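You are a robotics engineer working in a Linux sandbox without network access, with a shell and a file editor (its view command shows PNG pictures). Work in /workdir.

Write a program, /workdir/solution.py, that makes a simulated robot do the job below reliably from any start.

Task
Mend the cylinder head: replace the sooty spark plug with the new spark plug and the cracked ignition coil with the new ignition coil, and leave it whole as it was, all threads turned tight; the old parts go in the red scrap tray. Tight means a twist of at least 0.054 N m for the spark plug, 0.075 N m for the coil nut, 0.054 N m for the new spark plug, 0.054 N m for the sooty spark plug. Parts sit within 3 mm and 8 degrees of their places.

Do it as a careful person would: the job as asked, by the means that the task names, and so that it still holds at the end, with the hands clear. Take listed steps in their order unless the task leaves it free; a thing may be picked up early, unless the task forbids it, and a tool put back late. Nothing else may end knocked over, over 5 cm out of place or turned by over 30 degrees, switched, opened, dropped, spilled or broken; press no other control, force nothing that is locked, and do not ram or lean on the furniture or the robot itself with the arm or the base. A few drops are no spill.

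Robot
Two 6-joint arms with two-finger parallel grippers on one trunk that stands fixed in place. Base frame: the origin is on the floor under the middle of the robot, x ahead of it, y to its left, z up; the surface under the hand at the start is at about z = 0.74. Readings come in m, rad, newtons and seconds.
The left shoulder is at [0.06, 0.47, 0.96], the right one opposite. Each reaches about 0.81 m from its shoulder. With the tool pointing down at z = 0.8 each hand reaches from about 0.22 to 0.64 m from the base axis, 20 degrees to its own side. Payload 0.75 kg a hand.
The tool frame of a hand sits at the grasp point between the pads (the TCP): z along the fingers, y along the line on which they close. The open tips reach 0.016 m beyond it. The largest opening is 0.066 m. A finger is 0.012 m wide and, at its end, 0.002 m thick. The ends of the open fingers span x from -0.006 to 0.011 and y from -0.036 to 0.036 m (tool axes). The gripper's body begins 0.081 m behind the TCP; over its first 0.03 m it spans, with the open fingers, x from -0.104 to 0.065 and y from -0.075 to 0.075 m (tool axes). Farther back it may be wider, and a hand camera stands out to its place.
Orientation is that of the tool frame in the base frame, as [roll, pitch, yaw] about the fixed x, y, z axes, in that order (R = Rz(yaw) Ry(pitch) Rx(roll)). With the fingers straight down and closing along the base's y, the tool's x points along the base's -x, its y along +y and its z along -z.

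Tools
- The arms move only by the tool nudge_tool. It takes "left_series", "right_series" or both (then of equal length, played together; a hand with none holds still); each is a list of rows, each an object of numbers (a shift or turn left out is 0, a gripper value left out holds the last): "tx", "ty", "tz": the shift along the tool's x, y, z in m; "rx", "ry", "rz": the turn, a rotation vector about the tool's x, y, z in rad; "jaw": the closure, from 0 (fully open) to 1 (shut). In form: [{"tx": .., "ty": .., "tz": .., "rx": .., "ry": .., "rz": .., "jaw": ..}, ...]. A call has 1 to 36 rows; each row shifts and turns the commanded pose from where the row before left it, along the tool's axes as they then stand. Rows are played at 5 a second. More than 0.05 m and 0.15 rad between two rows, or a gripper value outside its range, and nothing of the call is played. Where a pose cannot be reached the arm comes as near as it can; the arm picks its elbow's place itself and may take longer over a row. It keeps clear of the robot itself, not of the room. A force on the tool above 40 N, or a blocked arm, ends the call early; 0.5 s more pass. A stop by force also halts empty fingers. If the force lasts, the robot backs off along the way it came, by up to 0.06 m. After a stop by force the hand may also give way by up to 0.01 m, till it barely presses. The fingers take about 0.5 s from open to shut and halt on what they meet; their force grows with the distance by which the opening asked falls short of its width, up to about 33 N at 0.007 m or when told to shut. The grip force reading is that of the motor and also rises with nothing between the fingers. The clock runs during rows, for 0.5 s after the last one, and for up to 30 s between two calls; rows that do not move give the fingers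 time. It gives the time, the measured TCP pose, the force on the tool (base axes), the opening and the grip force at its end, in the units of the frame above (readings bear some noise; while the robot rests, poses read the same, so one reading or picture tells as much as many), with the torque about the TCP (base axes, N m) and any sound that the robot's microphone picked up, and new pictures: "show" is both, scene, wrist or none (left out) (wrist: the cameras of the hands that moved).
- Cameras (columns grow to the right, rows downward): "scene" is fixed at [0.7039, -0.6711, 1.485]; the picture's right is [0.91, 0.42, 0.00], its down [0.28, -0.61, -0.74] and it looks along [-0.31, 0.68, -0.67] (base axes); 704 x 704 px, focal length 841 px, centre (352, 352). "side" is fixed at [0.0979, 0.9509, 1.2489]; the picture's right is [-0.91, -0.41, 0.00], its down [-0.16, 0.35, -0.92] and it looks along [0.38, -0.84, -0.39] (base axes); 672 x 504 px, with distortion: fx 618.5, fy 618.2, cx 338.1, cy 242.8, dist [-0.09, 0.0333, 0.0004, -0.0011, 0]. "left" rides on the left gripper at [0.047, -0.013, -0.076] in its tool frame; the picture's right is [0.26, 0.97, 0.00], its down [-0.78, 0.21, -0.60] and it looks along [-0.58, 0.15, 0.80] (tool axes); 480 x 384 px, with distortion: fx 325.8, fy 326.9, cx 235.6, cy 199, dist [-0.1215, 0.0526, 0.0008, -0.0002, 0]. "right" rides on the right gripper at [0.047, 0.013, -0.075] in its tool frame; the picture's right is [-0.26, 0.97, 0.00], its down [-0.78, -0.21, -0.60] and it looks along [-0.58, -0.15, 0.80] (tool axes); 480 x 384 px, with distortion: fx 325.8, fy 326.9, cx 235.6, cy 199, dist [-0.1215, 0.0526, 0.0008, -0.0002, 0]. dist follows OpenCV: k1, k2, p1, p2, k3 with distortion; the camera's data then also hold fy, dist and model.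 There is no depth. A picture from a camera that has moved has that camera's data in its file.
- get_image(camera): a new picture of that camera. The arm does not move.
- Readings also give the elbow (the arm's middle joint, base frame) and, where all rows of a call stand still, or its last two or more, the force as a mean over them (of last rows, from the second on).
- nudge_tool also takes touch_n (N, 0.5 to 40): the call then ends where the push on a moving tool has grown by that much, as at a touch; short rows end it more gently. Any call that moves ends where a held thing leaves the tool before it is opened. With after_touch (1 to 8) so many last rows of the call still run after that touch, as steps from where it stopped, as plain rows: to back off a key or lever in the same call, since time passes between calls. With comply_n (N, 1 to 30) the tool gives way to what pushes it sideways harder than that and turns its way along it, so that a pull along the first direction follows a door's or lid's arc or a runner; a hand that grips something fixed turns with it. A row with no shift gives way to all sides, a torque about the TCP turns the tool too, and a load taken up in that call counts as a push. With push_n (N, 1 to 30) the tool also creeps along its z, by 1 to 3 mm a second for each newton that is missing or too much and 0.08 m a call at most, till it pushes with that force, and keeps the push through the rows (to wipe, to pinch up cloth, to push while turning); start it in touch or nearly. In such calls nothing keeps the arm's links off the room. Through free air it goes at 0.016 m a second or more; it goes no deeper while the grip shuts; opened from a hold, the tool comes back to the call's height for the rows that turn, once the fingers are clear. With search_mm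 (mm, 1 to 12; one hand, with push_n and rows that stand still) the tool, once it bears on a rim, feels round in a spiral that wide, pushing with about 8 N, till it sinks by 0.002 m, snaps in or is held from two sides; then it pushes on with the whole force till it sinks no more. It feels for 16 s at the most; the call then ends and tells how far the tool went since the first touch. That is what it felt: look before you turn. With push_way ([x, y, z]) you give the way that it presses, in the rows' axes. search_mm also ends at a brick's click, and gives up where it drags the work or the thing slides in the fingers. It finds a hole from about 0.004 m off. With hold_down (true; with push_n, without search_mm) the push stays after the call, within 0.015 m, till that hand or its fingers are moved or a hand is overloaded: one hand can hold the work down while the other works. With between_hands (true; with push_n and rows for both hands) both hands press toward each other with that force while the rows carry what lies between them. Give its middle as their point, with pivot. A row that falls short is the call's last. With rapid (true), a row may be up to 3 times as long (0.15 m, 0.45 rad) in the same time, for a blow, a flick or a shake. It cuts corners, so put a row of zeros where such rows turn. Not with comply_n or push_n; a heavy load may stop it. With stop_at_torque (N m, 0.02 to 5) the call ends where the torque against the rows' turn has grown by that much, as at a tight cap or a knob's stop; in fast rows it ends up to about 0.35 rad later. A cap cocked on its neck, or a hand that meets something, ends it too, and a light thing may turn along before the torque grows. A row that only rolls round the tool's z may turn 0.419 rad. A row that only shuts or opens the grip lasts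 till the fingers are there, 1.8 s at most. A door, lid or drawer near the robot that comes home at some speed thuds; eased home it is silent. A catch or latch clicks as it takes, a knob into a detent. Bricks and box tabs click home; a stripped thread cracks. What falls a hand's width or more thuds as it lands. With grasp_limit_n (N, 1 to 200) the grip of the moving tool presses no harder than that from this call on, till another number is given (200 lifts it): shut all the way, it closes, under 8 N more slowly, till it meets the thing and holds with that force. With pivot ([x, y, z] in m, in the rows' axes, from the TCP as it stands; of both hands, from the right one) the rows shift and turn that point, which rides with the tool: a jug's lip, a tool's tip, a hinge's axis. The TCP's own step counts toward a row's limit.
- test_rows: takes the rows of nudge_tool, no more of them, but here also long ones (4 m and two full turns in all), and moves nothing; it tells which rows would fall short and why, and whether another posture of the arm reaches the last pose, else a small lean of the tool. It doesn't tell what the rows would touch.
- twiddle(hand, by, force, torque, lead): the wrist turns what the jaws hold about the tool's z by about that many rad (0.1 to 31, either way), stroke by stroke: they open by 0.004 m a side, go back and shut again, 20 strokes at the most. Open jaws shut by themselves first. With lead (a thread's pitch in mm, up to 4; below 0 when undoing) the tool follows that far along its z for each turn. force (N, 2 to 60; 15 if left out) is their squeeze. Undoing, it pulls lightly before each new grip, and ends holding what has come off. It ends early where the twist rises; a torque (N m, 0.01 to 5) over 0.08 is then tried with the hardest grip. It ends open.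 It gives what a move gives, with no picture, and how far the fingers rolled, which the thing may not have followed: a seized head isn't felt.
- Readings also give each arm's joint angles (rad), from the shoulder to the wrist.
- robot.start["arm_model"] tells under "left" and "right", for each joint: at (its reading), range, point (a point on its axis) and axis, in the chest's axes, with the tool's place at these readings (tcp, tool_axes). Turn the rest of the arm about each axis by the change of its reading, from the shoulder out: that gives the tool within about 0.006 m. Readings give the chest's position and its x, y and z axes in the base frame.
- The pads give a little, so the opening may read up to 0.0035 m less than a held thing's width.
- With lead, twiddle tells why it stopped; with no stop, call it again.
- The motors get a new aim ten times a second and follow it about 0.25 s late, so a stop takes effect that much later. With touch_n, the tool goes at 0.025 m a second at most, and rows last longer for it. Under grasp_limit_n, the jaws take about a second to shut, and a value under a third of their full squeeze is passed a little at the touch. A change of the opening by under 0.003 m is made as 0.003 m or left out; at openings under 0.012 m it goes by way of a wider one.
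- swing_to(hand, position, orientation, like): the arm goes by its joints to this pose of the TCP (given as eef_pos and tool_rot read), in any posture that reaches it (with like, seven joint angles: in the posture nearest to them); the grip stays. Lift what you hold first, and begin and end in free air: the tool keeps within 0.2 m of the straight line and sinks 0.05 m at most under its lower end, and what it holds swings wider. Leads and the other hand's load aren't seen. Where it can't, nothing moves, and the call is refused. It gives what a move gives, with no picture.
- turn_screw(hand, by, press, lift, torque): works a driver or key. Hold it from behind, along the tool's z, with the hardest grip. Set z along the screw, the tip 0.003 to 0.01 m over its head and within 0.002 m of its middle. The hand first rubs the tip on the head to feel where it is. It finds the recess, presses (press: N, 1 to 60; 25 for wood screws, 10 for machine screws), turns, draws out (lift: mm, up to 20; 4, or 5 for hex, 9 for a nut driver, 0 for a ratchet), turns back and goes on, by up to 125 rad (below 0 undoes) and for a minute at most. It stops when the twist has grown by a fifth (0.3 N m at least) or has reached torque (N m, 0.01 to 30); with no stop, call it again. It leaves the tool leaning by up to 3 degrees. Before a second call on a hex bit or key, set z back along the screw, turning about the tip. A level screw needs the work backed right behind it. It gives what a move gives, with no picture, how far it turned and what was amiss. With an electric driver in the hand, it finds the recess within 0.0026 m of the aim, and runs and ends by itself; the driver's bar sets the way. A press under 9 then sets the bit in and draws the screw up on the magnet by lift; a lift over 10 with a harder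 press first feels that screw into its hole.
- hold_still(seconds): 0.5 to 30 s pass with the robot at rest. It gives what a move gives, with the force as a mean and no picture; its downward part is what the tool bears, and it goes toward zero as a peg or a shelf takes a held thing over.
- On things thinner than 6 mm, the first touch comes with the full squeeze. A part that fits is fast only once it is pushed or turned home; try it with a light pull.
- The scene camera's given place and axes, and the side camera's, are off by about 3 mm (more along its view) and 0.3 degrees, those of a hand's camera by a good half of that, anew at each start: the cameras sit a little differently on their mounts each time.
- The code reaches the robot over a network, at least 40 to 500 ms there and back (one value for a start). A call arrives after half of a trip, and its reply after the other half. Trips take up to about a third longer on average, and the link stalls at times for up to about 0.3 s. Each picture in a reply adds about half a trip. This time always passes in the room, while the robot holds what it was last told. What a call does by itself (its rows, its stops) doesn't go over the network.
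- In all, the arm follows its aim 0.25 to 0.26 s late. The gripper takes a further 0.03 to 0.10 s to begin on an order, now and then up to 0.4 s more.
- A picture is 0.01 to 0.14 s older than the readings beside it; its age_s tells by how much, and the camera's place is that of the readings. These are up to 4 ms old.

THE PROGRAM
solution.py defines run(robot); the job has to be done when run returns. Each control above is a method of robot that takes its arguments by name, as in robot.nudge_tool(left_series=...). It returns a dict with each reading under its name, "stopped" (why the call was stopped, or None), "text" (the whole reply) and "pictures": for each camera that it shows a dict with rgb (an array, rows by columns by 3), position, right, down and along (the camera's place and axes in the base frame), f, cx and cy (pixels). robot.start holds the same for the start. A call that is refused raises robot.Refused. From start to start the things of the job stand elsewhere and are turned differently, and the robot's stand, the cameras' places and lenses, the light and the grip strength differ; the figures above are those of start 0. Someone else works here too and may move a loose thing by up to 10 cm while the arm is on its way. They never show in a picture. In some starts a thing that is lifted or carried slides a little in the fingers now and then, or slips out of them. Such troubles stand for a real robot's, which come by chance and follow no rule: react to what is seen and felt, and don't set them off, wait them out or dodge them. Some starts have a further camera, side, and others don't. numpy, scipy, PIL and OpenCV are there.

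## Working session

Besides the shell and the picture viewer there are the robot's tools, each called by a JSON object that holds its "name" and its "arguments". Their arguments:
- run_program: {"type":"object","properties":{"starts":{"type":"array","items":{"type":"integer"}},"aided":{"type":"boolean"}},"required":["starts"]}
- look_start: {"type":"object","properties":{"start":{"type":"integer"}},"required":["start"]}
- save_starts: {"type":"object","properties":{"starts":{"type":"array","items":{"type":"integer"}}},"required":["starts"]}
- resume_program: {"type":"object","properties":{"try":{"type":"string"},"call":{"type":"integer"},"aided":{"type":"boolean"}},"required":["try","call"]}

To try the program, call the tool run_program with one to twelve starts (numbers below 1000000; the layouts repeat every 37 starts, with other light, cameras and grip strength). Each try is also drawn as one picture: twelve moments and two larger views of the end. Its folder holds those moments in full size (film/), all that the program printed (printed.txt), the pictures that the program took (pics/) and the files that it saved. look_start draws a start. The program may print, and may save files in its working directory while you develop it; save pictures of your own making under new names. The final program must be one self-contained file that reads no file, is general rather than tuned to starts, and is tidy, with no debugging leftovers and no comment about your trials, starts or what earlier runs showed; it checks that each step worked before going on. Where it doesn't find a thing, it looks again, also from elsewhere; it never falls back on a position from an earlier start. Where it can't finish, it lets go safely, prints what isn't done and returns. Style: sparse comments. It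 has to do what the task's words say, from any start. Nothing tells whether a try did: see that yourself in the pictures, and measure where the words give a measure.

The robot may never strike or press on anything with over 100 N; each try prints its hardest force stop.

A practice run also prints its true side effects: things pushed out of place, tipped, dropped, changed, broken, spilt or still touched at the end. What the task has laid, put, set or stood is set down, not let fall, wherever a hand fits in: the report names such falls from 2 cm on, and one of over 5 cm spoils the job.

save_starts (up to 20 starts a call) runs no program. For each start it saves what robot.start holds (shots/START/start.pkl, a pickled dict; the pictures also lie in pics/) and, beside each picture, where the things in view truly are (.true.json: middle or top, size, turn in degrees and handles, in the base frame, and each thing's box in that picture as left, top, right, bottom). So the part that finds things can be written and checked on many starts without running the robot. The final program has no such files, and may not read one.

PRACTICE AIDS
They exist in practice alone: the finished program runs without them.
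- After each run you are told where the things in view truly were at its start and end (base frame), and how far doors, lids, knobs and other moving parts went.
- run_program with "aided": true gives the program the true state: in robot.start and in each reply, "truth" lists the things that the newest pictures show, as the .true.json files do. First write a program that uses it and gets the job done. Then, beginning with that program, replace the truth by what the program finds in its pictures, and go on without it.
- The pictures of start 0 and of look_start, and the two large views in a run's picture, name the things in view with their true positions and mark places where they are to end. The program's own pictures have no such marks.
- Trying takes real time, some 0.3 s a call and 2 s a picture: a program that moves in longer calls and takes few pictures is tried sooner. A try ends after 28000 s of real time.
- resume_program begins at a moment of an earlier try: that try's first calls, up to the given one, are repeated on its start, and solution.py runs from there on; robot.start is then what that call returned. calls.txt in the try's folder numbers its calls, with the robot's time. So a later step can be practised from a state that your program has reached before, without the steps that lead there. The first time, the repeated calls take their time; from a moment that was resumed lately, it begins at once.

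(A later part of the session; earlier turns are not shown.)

{"name": "run_program", "arguments": {"starts": [7001,7002,7003,7004,7005,7006,7007,7008,7009,7010,7011,7012]}}

```text
start 7001: the program ran to its end; ended at 798 s after 304 calls; force stops 0; side effects: none; picture: runs/025_start7001/film.png
truly, at the start (base frame, m): cylinder head middle [0.405, 0.045, 0.814], turned -90.0 degrees; spark plug middle [0.383, 0.127, 0.834], turned -90.0 degrees; ignition coil middle [0.378, 0.124, 0.871], turned -90.0 degrees; coil nut middle [0.352, 0.105, 0.886], turned -90.0 degrees; spark plug middle [0.383, 0.045, 0.834], turned -90.0 degrees; ignition coil middle [0.378, 0.042, 0.871], turned -90.0 degrees; coil nut middle [0.352, 0.023, 0.886], turned -90.0 degrees; new spark plug middle [0.435, -0.151, 0.781], turned -117.0 degrees; new ignition coil middle [0.4, -0.208, 0.778], turned -117.0 degrees; coil nut middle [0.352, -0.059, 0.886], turned -90.0 degrees; sooty spark plug middle [0.383, -0.037, 0.834], turned -90.0 degrees; cracked ignition coil middle [0.378, -0.04, 0.871], turned -90.0 degrees; red scrap tray top [0.34, 0.325, 0.744], turned -90.0 degrees; red scrap tray middle [0.34, 0.325, 0.755], turned -90.0 degrees; spares block middle [0.418, -0.183, 0.754], turned -117.0 degrees; leaflet middle [0.603, 0.409, 0.873], turned -96.0 degrees
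truly, at the end (base frame, m): cylinder head middle [0.405, 0.045, 0.814], turned -90.0 degrees; spark plug middle [0.383, 0.127, 0.834], turned -90.0 degrees; ignition coil middle [0.378, 0.124, 0.871], turned -90.0 degrees; coil nut middle [0.352, 0.105, 0.886], turned -90.0 degrees; spark plug middle [0.383, 0.045, 0.834], turned -90.0 degrees; ignition coil middle [0.378, 0.042, 0.871], turned -90.0 degrees; coil nut middle [0.352, 0.023, 0.886], turned -90.0 degrees; new spark plug middle [0.383, -0.037, 0.834], turned -62.0 degrees; new ignition coil middle [0.378, -0.04, 0.871], turned -90.0 degrees; coil nut middle [0.352, -0.059, 0.886], turned -61.0 degrees; sooty spark plug middle [0.344, 0.285, 0.751], turned 72.0 degrees; cracked ignition coil middle [0.345, 0.361, 0.76], turned -111.0 degrees; red scrap tray top [0.34, 0.325, 0.744], turned -90.0 degrees; red scrap tray middle [0.34, 0.325, 0.755], turned -90.0 degrees; leaflet middle [0.603, 0.409, 0.873], turned -96.0 degrees; spares block middle [0.417, -0.184, 0.754], turned -117.0 degrees
Done: the new spark plug and coil are fitted, the threads are tight, and the old parts lie in the tray.

start 7002: the program ran to its end; ended at 792 s after 301 calls; force stops 0; side effects: none; picture: runs/025_start7002/film.png
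truly, at the start (base frame, m): cylinder head middle [0.455, -0.005, 0.814], turned -90.0 degrees; spark plug middle [0.433, 0.077, 0.834], turned -90.0 degrees; ignition coil middle [0.428, 0.074, 0.871], turned -90.0 degrees; coil nut middle [0.402, 0.055, 0.886], turned -90.0 degrees; spark plug middle [0.433, -0.005, 0.834], turned -90.0 degrees; ignition coil middle [0.428, -0.008, 0.871], turned -90.0 degrees; coil nut middle [0.402, -0.027, 0.886], turned -90.0 degrees; new spark plug middle [0.317, -0.207, 0.781], turned -83.0 degrees; new ignition coil middle [0.32, -0.274, 0.778], turned -83.0 degrees; coil nut middle [0.402, -0.109, 0.886], turned -90.0 degrees; sooty spark plug middle [0.433, -0.087, 0.834], turned -90.0 degrees; cracked ignition coil middle [0.428, -0.09, 0.871], turned -90.0 degrees; red scrap tray top [0.39, 0.275, 0.744], turned -90.0 degrees; spares block middle [0.321, -0.242, 0.754], turned -83.0 degrees; red scrap tray middle [0.39, 0.275, 0.755], turned -90.0 degrees; leaflet middle [0.693, 0.269, 0.873], turned -82.0 degrees
truly, at the end (base frame, m): cylinder head middle [0.455, -0.005, 0.814], turned -90.0 degrees; spark plug middle [0.433, 0.077, 0.834], turned -90.0 degrees; ignition coil middle [0.428, 0.074, 0.871], turned -90.0 degrees; coil nut middle [0.402, 0.055, 0.886], turned -90.0 degrees; spark plug middle [0.433, -0.005, 0.834], turned -90.0 degrees; ignition coil middle [0.428, -0.008, 0.871], turned -90.0 degrees; coil nut middle [0.402, -0.027, 0.886], turned -90.0 degrees; new spark plug middle [0.433, -0.087, 0.834], turned -34.0 degrees; new ignition coil middle [0.428, -0.09, 0.871], turned -90.0 degrees; coil nut middle [0.402, -0.109, 0.886], turned -58.0 degrees; sooty spark plug middle [0.392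, 0.238, 0.751], turned 55.0 degrees; cracked ignition coil middle [0.396, 0.316, 0.76], turned -117.0 degrees; red scrap tray top [0.39, 0.275, 0.744], turned -90.0 degrees; spares block middle [0.32, -0.243, 0.754], turned -83.0 degrees; red scrap tray middle [0.39, 0.275, 0.755], turned -90.0 degrees
Done: the new spark plug and coil are fitted, the threads are tight, and the old parts lie in the tray.

start 7003: the program ran to its end; ended at 791 s after 304 calls; force stops 0; side effects: none; picture: runs/025_start7003/film.png
truly, at the start (base frame, m): cylinder head middle [0.405, -0.155, 0.814], turned -90.0 degrees; spark plug middle [0.383, -0.073, 0.834], turned -90.0 degrees; ignition coil middle [0.378, -0.076, 0.871], turned -90.0 degrees; coil nut middle [0.352, -0.095, 0.886], turned -90.0 degrees; spark plug middle [0.383, -0.155, 0.834], turned -90.0 degrees; ignition coil middle [0.378, -0.158, 0.871], turned -90.0 degrees; coil nut middle [0.352, -0.177, 0.886], turned -90.0 degrees; new spark plug middle [0.393, -0.34, 0.781], turned -114.0 degrees; new ignition coil middle [0.362, -0.399, 0.778], turned -114.0 degrees; coil nut middle [0.352, -0.259, 0.886], turned -90.0 degrees; sooty spark plug middle [0.383, -0.237, 0.834], turned -90.0 degrees; cracked ignition coil middle [0.378, -0.24, 0.871], turned -90.0 degrees; red scrap tray top [0.34, 0.125, 0.744], turned -90.0 degrees; red scrap tray middle [0.34, 0.125, 0.755], turned -90.0 degrees; spares block middle [0.379, -0.373, 0.754], turned -114.0 degrees; leaflet middle [0.637, 0.187, 0.873], turned -80.0 degrees
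truly, at the end (base frame, m): cylinder head middle [0.405, -0.155, 0.814], turned -90.0 degrees; spark plug middle [0.383, -0.073, 0.834], turned -90.0 degrees; ignition coil middle [0.378, -0.076, 0.871], turned -90.0 degrees; coil nut middle [0.352, -0.095, 0.886], turned -90.0 degrees; spark plug middle [0.383, -0.155, 0.834], turned -90.0 degrees; ignition coil middle [0.378, -0.158, 0.871], turned -90.0 degrees; coil nut middle [0.352, -0.177, 0.886], turned -90.0 degrees; new spark plug middle [0.383, -0.237, 0.834], turned -83.0 degrees; new ignition coil middle [0.378, -0.24, 0.871], turned -90.0 degrees; coil nut middle [0.352, -0.259, 0.886], turned -58.0 degrees; sooty spark plug middle [0.343, 0.09, 0.751], turned 34.0 degrees; cracked ignition coil middle [0.348, 0.157, 0.76], turned -137.0 degrees; red scrap tray top [0.34, 0.125, 0.744], turned -90.0 degrees; spares block middle [0.377, -0.373, 0.754], turned -115.0 degrees; red scrap tray middle [0.34, 0.125, 0.755], turned -90.0 degrees
Done: the new spark plug and coil are fitted, the threads are tight, and the old parts lie in the tray.

start 7004: the program ran to its end; ended at 709 s after 295 calls; force stops 0; side effects: none; picture: runs/025_start7004/film.png
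truly, at the start (base frame, m): cylinder head middle [0.405, -0.105, 0.814], turned -90.0 degrees; spark plug middle [0.383, -0.023, 0.834], turned -90.0 degrees; ignition coil middle [0.378, -0.026, 0.871], turned -90.0 degrees; coil nut middle [0.352, -0.045, 0.886], turned -90.0 degrees; spark plug middle [0.383, -0.105, 0.834], turned -90.0 degrees; ignition coil middle [0.378, -0.108, 0.871], turned -90.0 degrees; coil nut middle [0.352, -0.127, 0.886], turned -90.0 degrees; new spark plug middle [0.399, -0.346, 0.781], turned -55.0 degrees; new ignition coil middle [0.433, -0.403, 0.778], turned -55.0 degrees; coil nut middle [0.352, -0.209, 0.886], turned -90.0 degrees; sooty spark plug middle [0.383, -0.187, 0.834], turned -90.0 degrees; cracked ignition coil middle [0.378, -0.19, 0.871], turned -90.0 degrees; red scrap tray top [0.34, 0.175, 0.744], turned -90.0 degrees; red scrap tray middle [0.34, 0.175, 0.755], turned -90.0 degrees; spares block middle [0.42, -0.375, 0.754], turned -55.0 degrees; leaflet middle [0.593, 0.243, 0.873], turned -83.0 degrees
truly, at the end (base frame, m): cylinder head middle [0.405, -0.105, 0.814], turned -90.0 degrees; spark plug middle [0.383, -0.023, 0.834], turned -90.0 degrees; ignition coil middle [0.378, -0.026, 0.871], turned -90.0 degrees; coil nut middle [0.352, -0.045, 0.886], turned -90.0 degrees; spark plug middle [0.383, -0.105, 0.834], turned -90.0 degrees; ignition coil middle [0.378, -0.108, 0.871], turned -90.0 degrees; coil nut middle [0.352, -0.127, 0.886], turned -90.0 degrees; new spark plug middle [0.383, -0.187, 0.834], turned -11.0 degrees; new ignition coil middle [0.378, -0.19, 0.871], turned -89.0 degrees; coil nut middle [0.352, -0.209, 0.886], turned -62.0 degrees; sooty spark plug middle [0.336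, 0.14, 0.751], turned 40.0 degrees; cracked ignition coil middle [0.342, 0.214, 0.76], turned -133.0 degrees; red scrap tray top [0.34, 0.175, 0.744], turned -90.0 degrees; spares block middle [0.418, -0.376, 0.754], turned -55.0 degrees; leaflet middle [0.593, 0.243, 0.873], turned -83.0 degrees; red scrap tray middle [0.34, 0.175, 0.755], turned -90.0 degrees
Done: the new spark plug and coil are fitted, the threads are tight, and the old parts lie in the tray.

start 7005: the program ran to its end; ended at 698 s after 280 calls; force stops 0; side effects: none; picture: runs/025_start7005/film.png
truly, at the start (base frame, m): cylinder head middle [0.405, -0.055, 0.814], turned -90.0 degrees; spark plug middle [0.383, 0.027, 0.834], turned -90.0 degrees; ignition coil middle [0.378, 0.024, 0.871], turned -90.0 degrees; coil nut middle [0.352, 0.005, 0.886], turned -90.0 degrees; spark plug middle [0.383, -0.055, 0.834], turned -90.0 degrees; ignition coil middle [0.378, -0.058, 0.871], turned -90.0 degrees; coil nut middle [0.352, -0.077, 0.886], turned -90.0 degrees; new spark plug middle [0.459, -0.317, 0.781], turned -105.0 degrees; new ignition coil middle [0.437, -0.38, 0.778], turned -105.0 degrees; coil nut middle [0.352, -0.159, 0.886], turned -90.0 degrees; sooty spark plug middle [0.383, -0.137, 0.834], turned -90.0 degrees; cracked ignition coil middle [0.378, -0.14, 0.871], turned -90.0 degrees; red scrap tray top [0.34, 0.225, 0.744], turned -90.0 degrees; spares block middle [0.45, -0.352, 0.754], turned -105.0 degrees; red scrap tray middle [0.34, 0.225, 0.755], turned -90.0 degrees
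truly, at the end (base frame, m): cylinder head middle [0.405, -0.055, 0.814], turned -90.0 degrees; spark plug middle [0.383, 0.027, 0.834], turned -90.0 degrees; ignition coil middle [0.378, 0.024, 0.871], turned -90.0 degrees; coil nut middle [0.352, 0.005, 0.886], turned -90.0 degrees; spark plug middle [0.383, -0.055, 0.834], turned -90.0 degrees; ignition coil middle [0.378, -0.058, 0.871], turned -90.0 degrees; coil nut middle [0.352, -0.077, 0.886], turned -90.0 degrees; new spark plug middle [0.383, -0.137, 0.834], turned -59.0 degrees; new ignition coil middle [0.378, -0.14, 0.871], turned -90.0 degrees; coil nut middle [0.352, -0.159, 0.886], turned -62.0 degrees; sooty spark plug middle [0.338, 0.187, 0.751], turned 44.0 degrees; cracked ignition coil middle [0.343, 0.26, 0.76], turned -127.0 degrees; red scrap tray top [0.34, 0.225, 0.744], turned -90.0 degrees; spares block middle [0.449, -0.352, 0.754], turned -105.0 degrees; red scrap tray middle [0.34, 0.225, 0.755], turned -90.0 degrees; leaflet middle [0.607, 0.292, 0.873], turned -78.0 degrees
Done: the new spark plug and coil are fitted, the threads are tight, and the old parts lie in the tray.

start 7006: the program ran to its end; ended at 898 s after 314 calls; force stops 0; side effects: none; picture: runs/025_start7006/film.png
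truly, at the start (base frame, m): cylinder head middle [0.405, -0.055, 0.814], turned -90.0 degrees; spark plug middle [0.383, 0.027, 0.834], turned -90.0 degrees; ignition coil middle [0.378, 0.024, 0.871], turned -90.0 degrees; coil nut middle [0.352, 0.005, 0.886], turned -90.0 degrees; spark plug middle [0.383, -0.055, 0.834], turned -90.0 degrees; ignition coil middle [0.378, -0.058, 0.871], turned -90.0 degrees; coil nut middle [0.352, -0.077, 0.886], turned -90.0 degrees; new spark plug middle [0.418, -0.334, 0.781], turned -62.0 degrees; new ignition coil middle [0.445, -0.395, 0.778], turned -62.0 degrees; coil nut middle [0.352, -0.159, 0.886], turned -90.0 degrees; sooty spark plug middle [0.383, -0.137, 0.834], turned -90.0 degrees; cracked ignition coil middle [0.378, -0.14, 0.871], turned -90.0 degrees; red scrap tray top [0.34, 0.225, 0.744], turned -90.0 degrees; red scrap tray middle [0.34, 0.225, 0.755], turned -90.0 degrees; leaflet middle [0.65, 0.172, 0.873], turned -94.0 degrees
truly, at the end (base frame, m): cylinder head middle [0.405, -0.055, 0.814], turned -90.0 degrees; spark plug middle [0.383, 0.027, 0.834], turned -90.0 degrees; ignition coil middle [0.378, 0.024, 0.871], turned -90.0 degrees; coil nut middle [0.352, 0.005, 0.886], turned -90.0 degrees; spark plug middle [0.383, -0.055, 0.834], turned -90.0 degrees; ignition coil middle [0.378, -0.058, 0.871], turned -90.0 degrees; coil nut middle [0.352, -0.077, 0.886], turned -90.0 degrees; new spark plug middle [0.383, -0.137, 0.834], turned -17.0 degrees; new ignition coil middle [0.378, -0.14, 0.871], turned -90.0 degrees; coil nut middle [0.352, -0.159, 0.886], turned -61.0 degrees; sooty spark plug middle [0.342, 0.194, 0.751], turned 44.0 degrees; cracked ignition coil middle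 [0.343, 0.263, 0.76], turned -127.0 degrees; red scrap tray top [0.339, 0.224, 0.744], turned -90.0 degrees; spares block middle [0.434, -0.366, 0.754], turned -62.0 degrees; red scrap tray middle [0.339, 0.224, 0.755], turned -90.0 degrees
Mishap: the new ignition coil slipped out of the fingers
Done: the new spark plug and coil are fitted, the threads are tight, and the old parts lie in the tray.

start 7007: the program ran to its end; ended at 735 s after 282 calls; force stops 0; side effects: none; picture: runs/025_start7007/film.png
truly, at the start (base frame, m): cylinder head middle [0.455, -0.005, 0.814], turned -90.0 degrees; spark plug middle [0.433, 0.077, 0.834], turned -90.0 degrees; ignition coil middle [0.428, 0.074, 0.871], turned -90.0 degrees; coil nut middle [0.402, 0.055, 0.886], turned -90.0 degrees; spark plug middle [0.433, -0.005, 0.834], turned -90.0 degrees; ignition coil middle [0.428, -0.008, 0.871], turned -90.0 degrees; coil nut middle [0.402, -0.027, 0.886], turned -90.0 degrees; new spark plug middle [0.474, -0.225, 0.781], turned -56.0 degrees; new ignition coil middle [0.506, -0.283, 0.778], turned -56.0 degrees; coil nut middle [0.402, -0.109, 0.886], turned -90.0 degrees; sooty spark plug middle [0.433, -0.087, 0.834], turned -90.0 degrees; cracked ignition coil middle [0.428, -0.09, 0.871], turned -90.0 degrees; red scrap tray top [0.39, 0.275, 0.744], turned -90.0 degrees; red scrap tray middle [0.39, 0.275, 0.755], turned -90.0 degrees; spares block middle [0.493, -0.255, 0.754], turned -56.0 degrees; leaflet middle [0.649, 0.271, 0.873], turned -76.0 degrees
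truly, at the end (base frame, m): cylinder head middle [0.455, -0.005, 0.814], turned -90.0 degrees; spark plug middle [0.433, 0.077, 0.834], turned -90.0 degrees; ignition coil middle [0.428, 0.074, 0.871], turned -90.0 degrees; coil nut middle [0.402, 0.055, 0.886], turned -90.0 degrees; spark plug middle [0.433, -0.005, 0.834], turned -90.0 degrees; ignition coil middle [0.428, -0.008, 0.871], turned -90.0 degrees; coil nut middle [0.402, -0.027, 0.886], turned -90.0 degrees; new spark plug middle [0.433, -0.087, 0.834], turned -8.0 degrees; new ignition coil middle [0.428, -0.09, 0.871], turned -90.0 degrees; coil nut middle [0.402, -0.109, 0.886], turned -2.0 degrees; sooty spark plug middle [0.391, 0.239, 0.751], turned 56.0 degrees; cracked ignition coil middle [0.393, 0.313, 0.76], turned -117.0 degrees; red scrap tray top [0.39, 0.275, 0.744], turned -90.0 degrees; red scrap tray middle [0.39, 0.275, 0.755], turned -90.0 degrees; spares block middle [0.492, -0.255, 0.754], turned -56.0 degrees; leaflet middle [0.649, 0.271, 0.873], turned -76.0 degrees
Done: the new spark plug and coil are fitted, the threads are tight, and the old parts lie in the tray.

start 7008: the program ran to its end; ended at 680 s after 275 calls; force stops 0; side effects: none; picture: runs/025_start7008/film.png
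truly, at the start (base frame, m): cylinder head middle [0.405, -0.055, 0.814], turned -90.0 degrees; spark plug middle [0.383, 0.027, 0.834], turned -90.0 degrees; ignition coil middle [0.378, 0.024, 0.871], turned -90.0 degrees; coil nut middle [0.352, 0.005, 0.886], turned -90.0 degrees; spark plug middle [0.383, -0.055, 0.834], turned -90.0 degrees; ignition coil middle [0.378, -0.058, 0.871], turned -90.0 degrees; coil nut middle [0.352, -0.077, 0.886], turned -90.0 degrees; new spark plug middle [0.336, -0.308, 0.781], turned -61.0 degrees; new ignition coil middle [0.364, -0.368, 0.778], turned -61.0 degrees; coil nut middle [0.352, -0.159, 0.886], turned -90.0 degrees; sooty spark plug middle [0.383, -0.137, 0.834], turned -90.0 degrees; cracked ignition coil middle [0.378, -0.14, 0.871], turned -90.0 degrees; red scrap tray top [0.34, 0.225, 0.744], turned -90.0 degrees; red scrap tray middle [0.34, 0.225, 0.755], turned -90.0 degrees; spares block middle [0.354, -0.339, 0.754], turned -61.0 degrees
truly, at the end (base frame, m): cylinder head middle [0.405, -0.055, 0.814], turned -90.0 degrees; spark plug middle [0.383, 0.027, 0.834], turned -90.0 degrees; ignition coil middle [0.378, 0.024, 0.871], turned -90.0 degrees; coil nut middle [0.352, 0.005, 0.886], turned -90.0 degrees; spark plug middle [0.383, -0.055, 0.834], turned -90.0 degrees; ignition coil middle [0.378, -0.058, 0.871], turned -90.0 degrees; coil nut middle [0.352, -0.077, 0.886], turned -90.0 degrees; new spark plug middle [0.383, -0.137, 0.834], turned -18.0 degrees; new ignition coil middle [0.378, -0.14, 0.871], turned -90.0 degrees; coil nut middle [0.352, -0.159, 0.886], turned -62.0 degrees; sooty spark plug middle [0.343, 0.191, 0.751], turned 45.0 degrees; cracked ignition coil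 middle [0.342, 0.263, 0.76], turned -126.0 degrees; red scrap tray top [0.34, 0.225, 0.744], turned -90.0 degrees; spares block middle [0.352, -0.34, 0.754], turned -61.0 degrees; red scrap tray middle [0.34, 0.225, 0.755], turned -90.0 degrees; leaflet middle [0.635, 0.265, 0.873], turned -86.0 degrees
Done: the new spark plug and coil are fitted, the threads are tight, and the old parts lie in the tray.

start 7009: the program ran to its end; ended at 706 s after 282 calls; force stops 0; side effects: none; picture: runs/025_start7009/film.png
truly, at the start (base frame, m): cylinder head middle [0.405, -0.055, 0.814], turned -90.0 degrees; spark plug middle [0.383, 0.027, 0.834], turned -90.0 degrees; ignition coil middle [0.378, 0.024, 0.871], turned -90.0 degrees; coil nut middle [0.352, 0.005, 0.886], turned -90.0 degrees; spark plug middle [0.383, -0.055, 0.834], turned -90.0 degrees; ignition coil middle [0.378, -0.058, 0.871], turned -90.0 degrees; coil nut middle [0.352, -0.077, 0.886], turned -90.0 degrees; new spark plug middle [0.399, -0.24, 0.781], turned -99.0 degrees; new ignition coil middle [0.385, -0.305, 0.778], turned -99.0 degrees; coil nut middle [0.352, -0.159, 0.886], turned -90.0 degrees; sooty spark plug middle [0.383, -0.137, 0.834], turned -90.0 degrees; cracked ignition coil middle [0.378, -0.14, 0.871], turned -90.0 degrees; red scrap tray top [0.34, 0.225, 0.744], turned -90.0 degrees; red scrap tray middle [0.34, 0.225, 0.755], turned -90.0 degrees; spares block middle [0.394, -0.275, 0.754], turned -99.0 degrees; leaflet middle [0.587, 0.195, 0.873], turned -76.0 degrees
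truly, at the end (base frame, m): cylinder head middle [0.405, -0.055, 0.814], turned -90.0 degrees; spark plug middle [0.383, 0.027, 0.834], turned -90.0 degrees; ignition coil middle [0.378, 0.024, 0.871], turned -90.0 degrees; coil nut middle [0.352, 0.005, 0.886], turned -90.0 degrees; spark plug middle [0.383, -0.055, 0.834], turned -90.0 degrees; ignition coil middle [0.378, -0.058, 0.871], turned -90.0 degrees; coil nut middle [0.352, -0.077, 0.886], turned -90.0 degrees; new spark plug middle [0.383, -0.137, 0.834], turned -50.0 degrees; new ignition coil middle [0.378, -0.14, 0.871], turned -89.0 degrees; coil nut middle [0.352, -0.159, 0.886], turned -58.0 degrees; sooty spark plug middle [0.342, 0.184, 0.751], turned 46.0 degrees; cracked ignition coil middle [0.345, 0.263, 0.76], turned -126.0 degrees; red scrap tray top [0.34, 0.225, 0.744], turned -90.0 degrees; spares block middle [0.393, -0.276, 0.754], turned -99.0 degrees; red scrap tray middle [0.34, 0.225, 0.755], turned -90.0 degrees; leaflet middle [0.587, 0.195, 0.873], turned -76.0 degrees
Done: the new spark plug and coil are fitted, the threads are tight, and the old parts lie in the tray.

start 7010: the program ran to its end; ended at 764 s after 271 calls; force stops 0; side effects: none; picture: runs/025_start7010/film.png
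truly, at the start (base frame, m): cylinder head middle [0.405, -0.055, 0.814], turned -90.0 degrees; spark plug middle [0.383, 0.027, 0.834], turned -90.0 degrees; ignition coil middle [0.378, 0.024, 0.871], turned -90.0 degrees; coil nut middle [0.352, 0.005, 0.886], turned -90.0 degrees; spark plug middle [0.383, -0.055, 0.834], turned -90.0 degrees; ignition coil middle [0.378, -0.058, 0.871], turned -90.0 degrees; coil nut middle [0.352, -0.077, 0.886], turned -90.0 degrees; new spark plug middle [0.358, -0.329, 0.781], turned -70.0 degrees; new ignition coil middle [0.376, -0.393, 0.778], turned -70.0 degrees; coil nut middle [0.352, -0.159, 0.886], turned -90.0 degrees; sooty spark plug middle [0.383, -0.137, 0.834], turned -90.0 degrees; cracked ignition coil middle [0.378, -0.14, 0.871], turned -90.0 degrees; red scrap tray top [0.34, 0.225, 0.744], turned -90.0 degrees; red scrap tray middle [0.34, 0.225, 0.755], turned -90.0 degrees; leaflet middle [0.583, 0.294, 0.873], turned -104.0 degrees; spares block middle [0.37, -0.362, 0.754], turned -70.0 degrees
truly, at the end (base frame, m): cylinder head middle [0.405, -0.055, 0.814], turned -90.0 degrees; spark plug middle [0.383, 0.027, 0.834], turned -90.0 degrees; ignition coil middle [0.378, 0.024, 0.871], turned -90.0 degrees; coil nut middle [0.352, 0.005, 0.886], turned -90.0 degrees; spark plug middle [0.383, -0.055, 0.834], turned -90.0 degrees; ignition coil middle [0.378, -0.058, 0.871], turned -90.0 degrees; coil nut middle [0.352, -0.077, 0.886], turned -90.0 degrees; new spark plug middle [0.383, -0.137, 0.834], turned -26.0 degrees; new ignition coil middle [0.378, -0.14, 0.871], turned -89.0 degrees; coil nut middle [0.352, -0.159, 0.886], turned -61.0 degrees; sooty spark plug middle [0.339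, 0.182, 0.751], turned 43.0 degrees; cracked ignition coil middle [0.343, 0.261, 0.76], turned -128.0 degrees; red scrap tray top [0.34, 0.225, 0.744], turned -90.0 degrees; spares block middle [0.369, -0.363, 0.754], turned -70.0 degrees; leaflet middle [0.583, 0.294, 0.873], turned -104.0 degrees; red scrap tray middle [0.34, 0.225, 0.755], turned -90.0 degrees
Done: the new spark plug and coil are fitted, the threads are tight, and the old parts lie in the tray.

start 7011: the program ran to its end; ended at 713 s after 283 calls; force stops 0; side effects: none; picture: runs/025_start7011/film.png
truly, at the start (base frame, m): cylinder head middle [0.455, -0.005, 0.814], turned -90.0 degrees; spark plug middle [0.433, 0.077, 0.834], turned -90.0 degrees; ignition coil middle [0.428, 0.074, 0.871], turned -90.0 degrees; coil nut middle [0.402, 0.055, 0.886], turned -90.0 degrees; spark plug middle [0.433, -0.005, 0.834], turned -90.0 degrees; ignition coil middle [0.428, -0.008, 0.871], turned -90.0 degrees; coil nut middle [0.402, -0.027, 0.886], turned -90.0 degrees; new spark plug middle [0.31, -0.142, 0.781], turned -58.0 degrees; new ignition coil middle [0.341, -0.201, 0.778], turned -58.0 degrees; coil nut middle [0.402, -0.109, 0.886], turned -90.0 degrees; sooty spark plug middle [0.433, -0.087, 0.834], turned -90.0 degrees; cracked ignition coil middle [0.428, -0.09, 0.871], turned -90.0 degrees; red scrap tray top [0.39, 0.275, 0.744], turned -90.0 degrees; spares block middle [0.329, -0.172, 0.754], turned -58.0 degrees; red scrap tray middle [0.39, 0.275, 0.755], turned -90.0 degrees; leaflet middle [0.683, 0.233, 0.873], turned -93.0 degrees
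truly, at the end (base frame, m): cylinder head middle [0.455, -0.005, 0.814], turned -90.0 degrees; spark plug middle [0.433, 0.077, 0.834], turned -90.0 degrees; ignition coil middle [0.428, 0.074, 0.871], turned -90.0 degrees; coil nut middle [0.402, 0.055, 0.886], turned -90.0 degrees; spark plug middle [0.433, -0.005, 0.834], turned -90.0 degrees; ignition coil middle [0.428, -0.008, 0.871], turned -90.0 degrees; coil nut middle [0.402, -0.027, 0.886], turned -90.0 degrees; new spark plug middle [0.433, -0.087, 0.834], turned -10.0 degrees; new ignition coil middle [0.428, -0.09, 0.871], turned -89.0 degrees; coil nut middle [0.402, -0.109, 0.886], turned -62.0 degrees; sooty spark plug middle [0.389, 0.238, 0.751], turned 42.0 degrees; cracked ignition coil middle [0.389, 0.311, 0.76], turned -117.0 degrees; red scrap tray top [0.39, 0.275, 0.744], turned -90.0 degrees; red scrap tray middle [0.39, 0.275, 0.755], turned -90.0 degrees; spares block middle [0.329, -0.173, 0.754], turned -58.0 degrees
Mishap: the cracked ignition coil slipped out of the fingers
Done: the new spark plug and coil are fitted, the threads are tight, and the old parts lie in the tray.

start 7012: the program ran to its end; ended at 751 s after 289 calls; force stops 0; side effects: none; picture: runs/025_start7012/film.png
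truly, at the start (base frame, m): cylinder head middle [0.405, -0.055, 0.814], turned -90.0 degrees; spark plug middle [0.383, 0.027, 0.834], turned -90.0 degrees; ignition coil middle [0.378, 0.024, 0.871], turned -90.0 degrees; coil nut middle [0.352, 0.005, 0.886], turned -90.0 degrees; spark plug middle [0.383, -0.055, 0.834], turned -90.0 degrees; ignition coil middle [0.378, -0.058, 0.871], turned -90.0 degrees; coil nut middle [0.352, -0.077, 0.886], turned -90.0 degrees; new spark plug middle [0.337, -0.318, 0.781], turned -114.0 degrees; new ignition coil middle [0.305, -0.377, 0.778], turned -114.0 degrees; coil nut middle [0.352, -0.159, 0.886], turned -90.0 degrees; sooty spark plug middle [0.383, -0.137, 0.834], turned -90.0 degrees; cracked ignition coil middle [0.378, -0.14, 0.871], turned -90.0 degrees; red scrap tray top [0.34, 0.225, 0.744], turned -90.0 degrees; red scrap tray middle [0.34, 0.225, 0.755], turned -90.0 degrees; spares block middle [0.322, -0.351, 0.754], turned -114.0 degrees; leaflet middle [0.587, 0.293, 0.873], turned -79.0 degrees
truly, at the end (base frame, m): cylinder head middle [0.405, -0.055, 0.814], turned -90.0 degrees; spark plug middle [0.383, 0.027, 0.834], turned -90.0 degrees; ignition coil middle [0.378, 0.024, 0.871], turned -90.0 degrees; coil nut middle [0.352, 0.005, 0.886], turned -90.0 degrees; spark plug middle [0.383, -0.055, 0.834], turned -90.0 degrees; ignition coil middle [0.378, -0.058, 0.871], turned -90.0 degrees; coil nut middle [0.352, -0.077, 0.886], turned -90.0 degrees; new spark plug middle [0.383, -0.137, 0.834], turned -68.0 degrees; new ignition coil middle [0.378, -0.14, 0.871], turned -90.0 degrees; coil nut middle [0.352, -0.159, 0.886], turned -62.0 degrees; sooty spark plug middle [0.34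, 0.188, 0.751], turned 46.0 degrees; cracked ignition coil middle [0.344, 0.262, 0.76], turned -128.0 degrees; red scrap tray top [0.34, 0.225, 0.744], turned -90.0 degrees; spares block middle [0.321, -0.351, 0.754], turned -113.0 degrees; leaflet middle [0.587, 0.293, 0.873], turned -79.0 degrees; red scrap tray middle [0.34, 0.225, 0.755], turned -90.0 degrees
Done: the new spark plug and coil are fitted, the threads are tight, and the old parts lie in the tray.
```

View /workdir/runs/025_start7011/film.png

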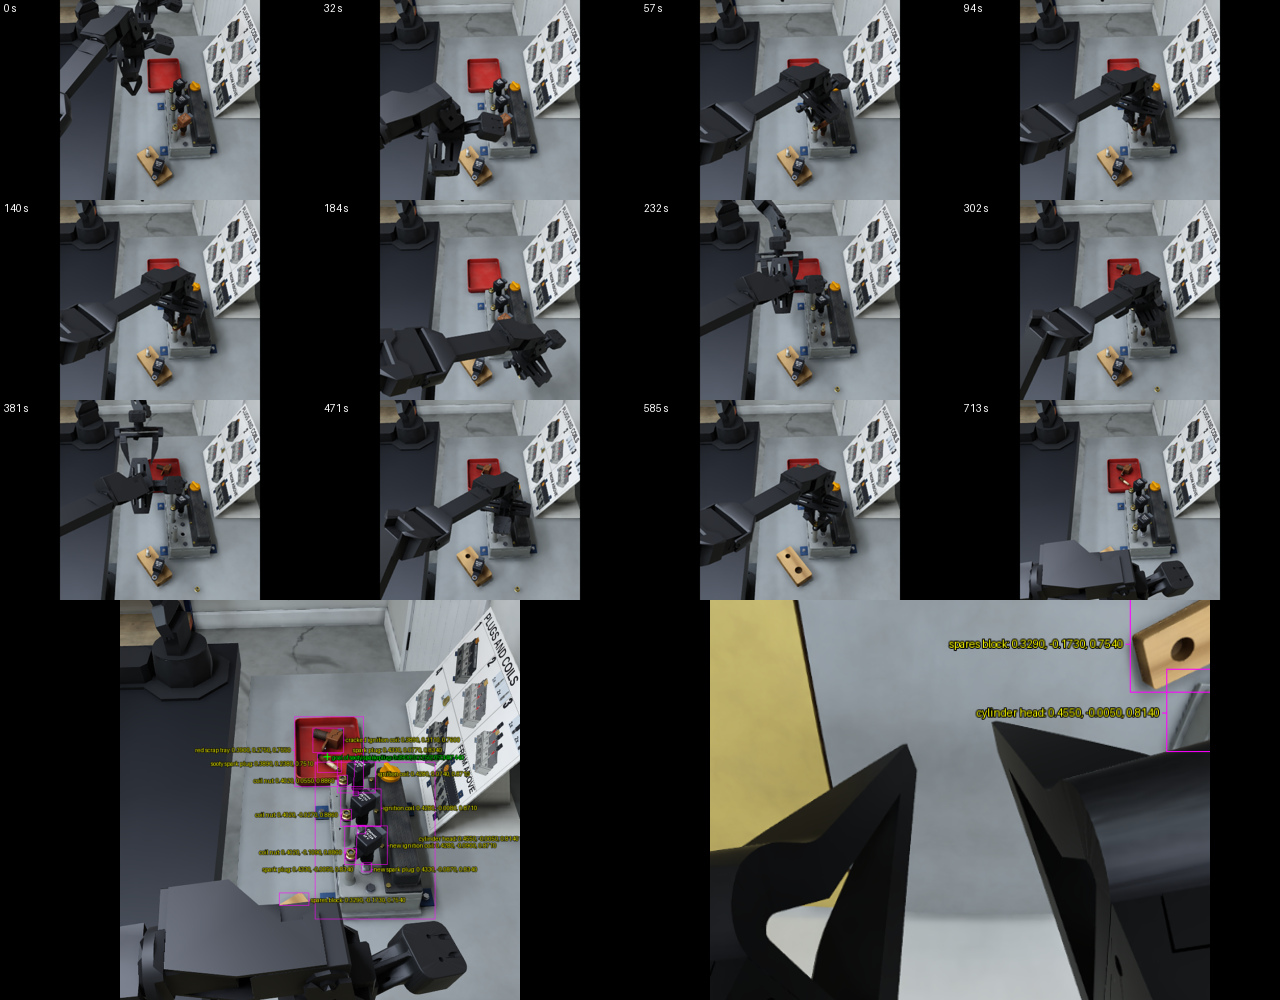

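```bash
cd /workdir; cmp solution.py dev/sol025.py && echo same; tail -14 runs/025_start7011/calls.txt | cut -c1-260; ls runs/025_start7011
```

```text
same
270 693.8 s nudge_tool
271 695.0 s nudge_tool
272 696.1 s nudge_tool
273 697.1 s nudge_tool
274 698.1 s nudge_tool
275 699.1 s nudge_tool
276 700.8 s nudge_tool
277 701.6 s nudge_tool
278 703.2 s nudge_tool
279 705.4 s nudge_tool
280 707.1 s nudge_tool
281 708.0 s nudge_tool
282 710.2 s nudge_tool
283 713.3 s nudge_tool
calls.txt
film
film.png
pics
printed.txt
solution.py
```

```bash
cd /workdir && cmp solution.py dev/sol025.py && echo same && wc -l solution.py
```

```text
same
1819 solution.py
```

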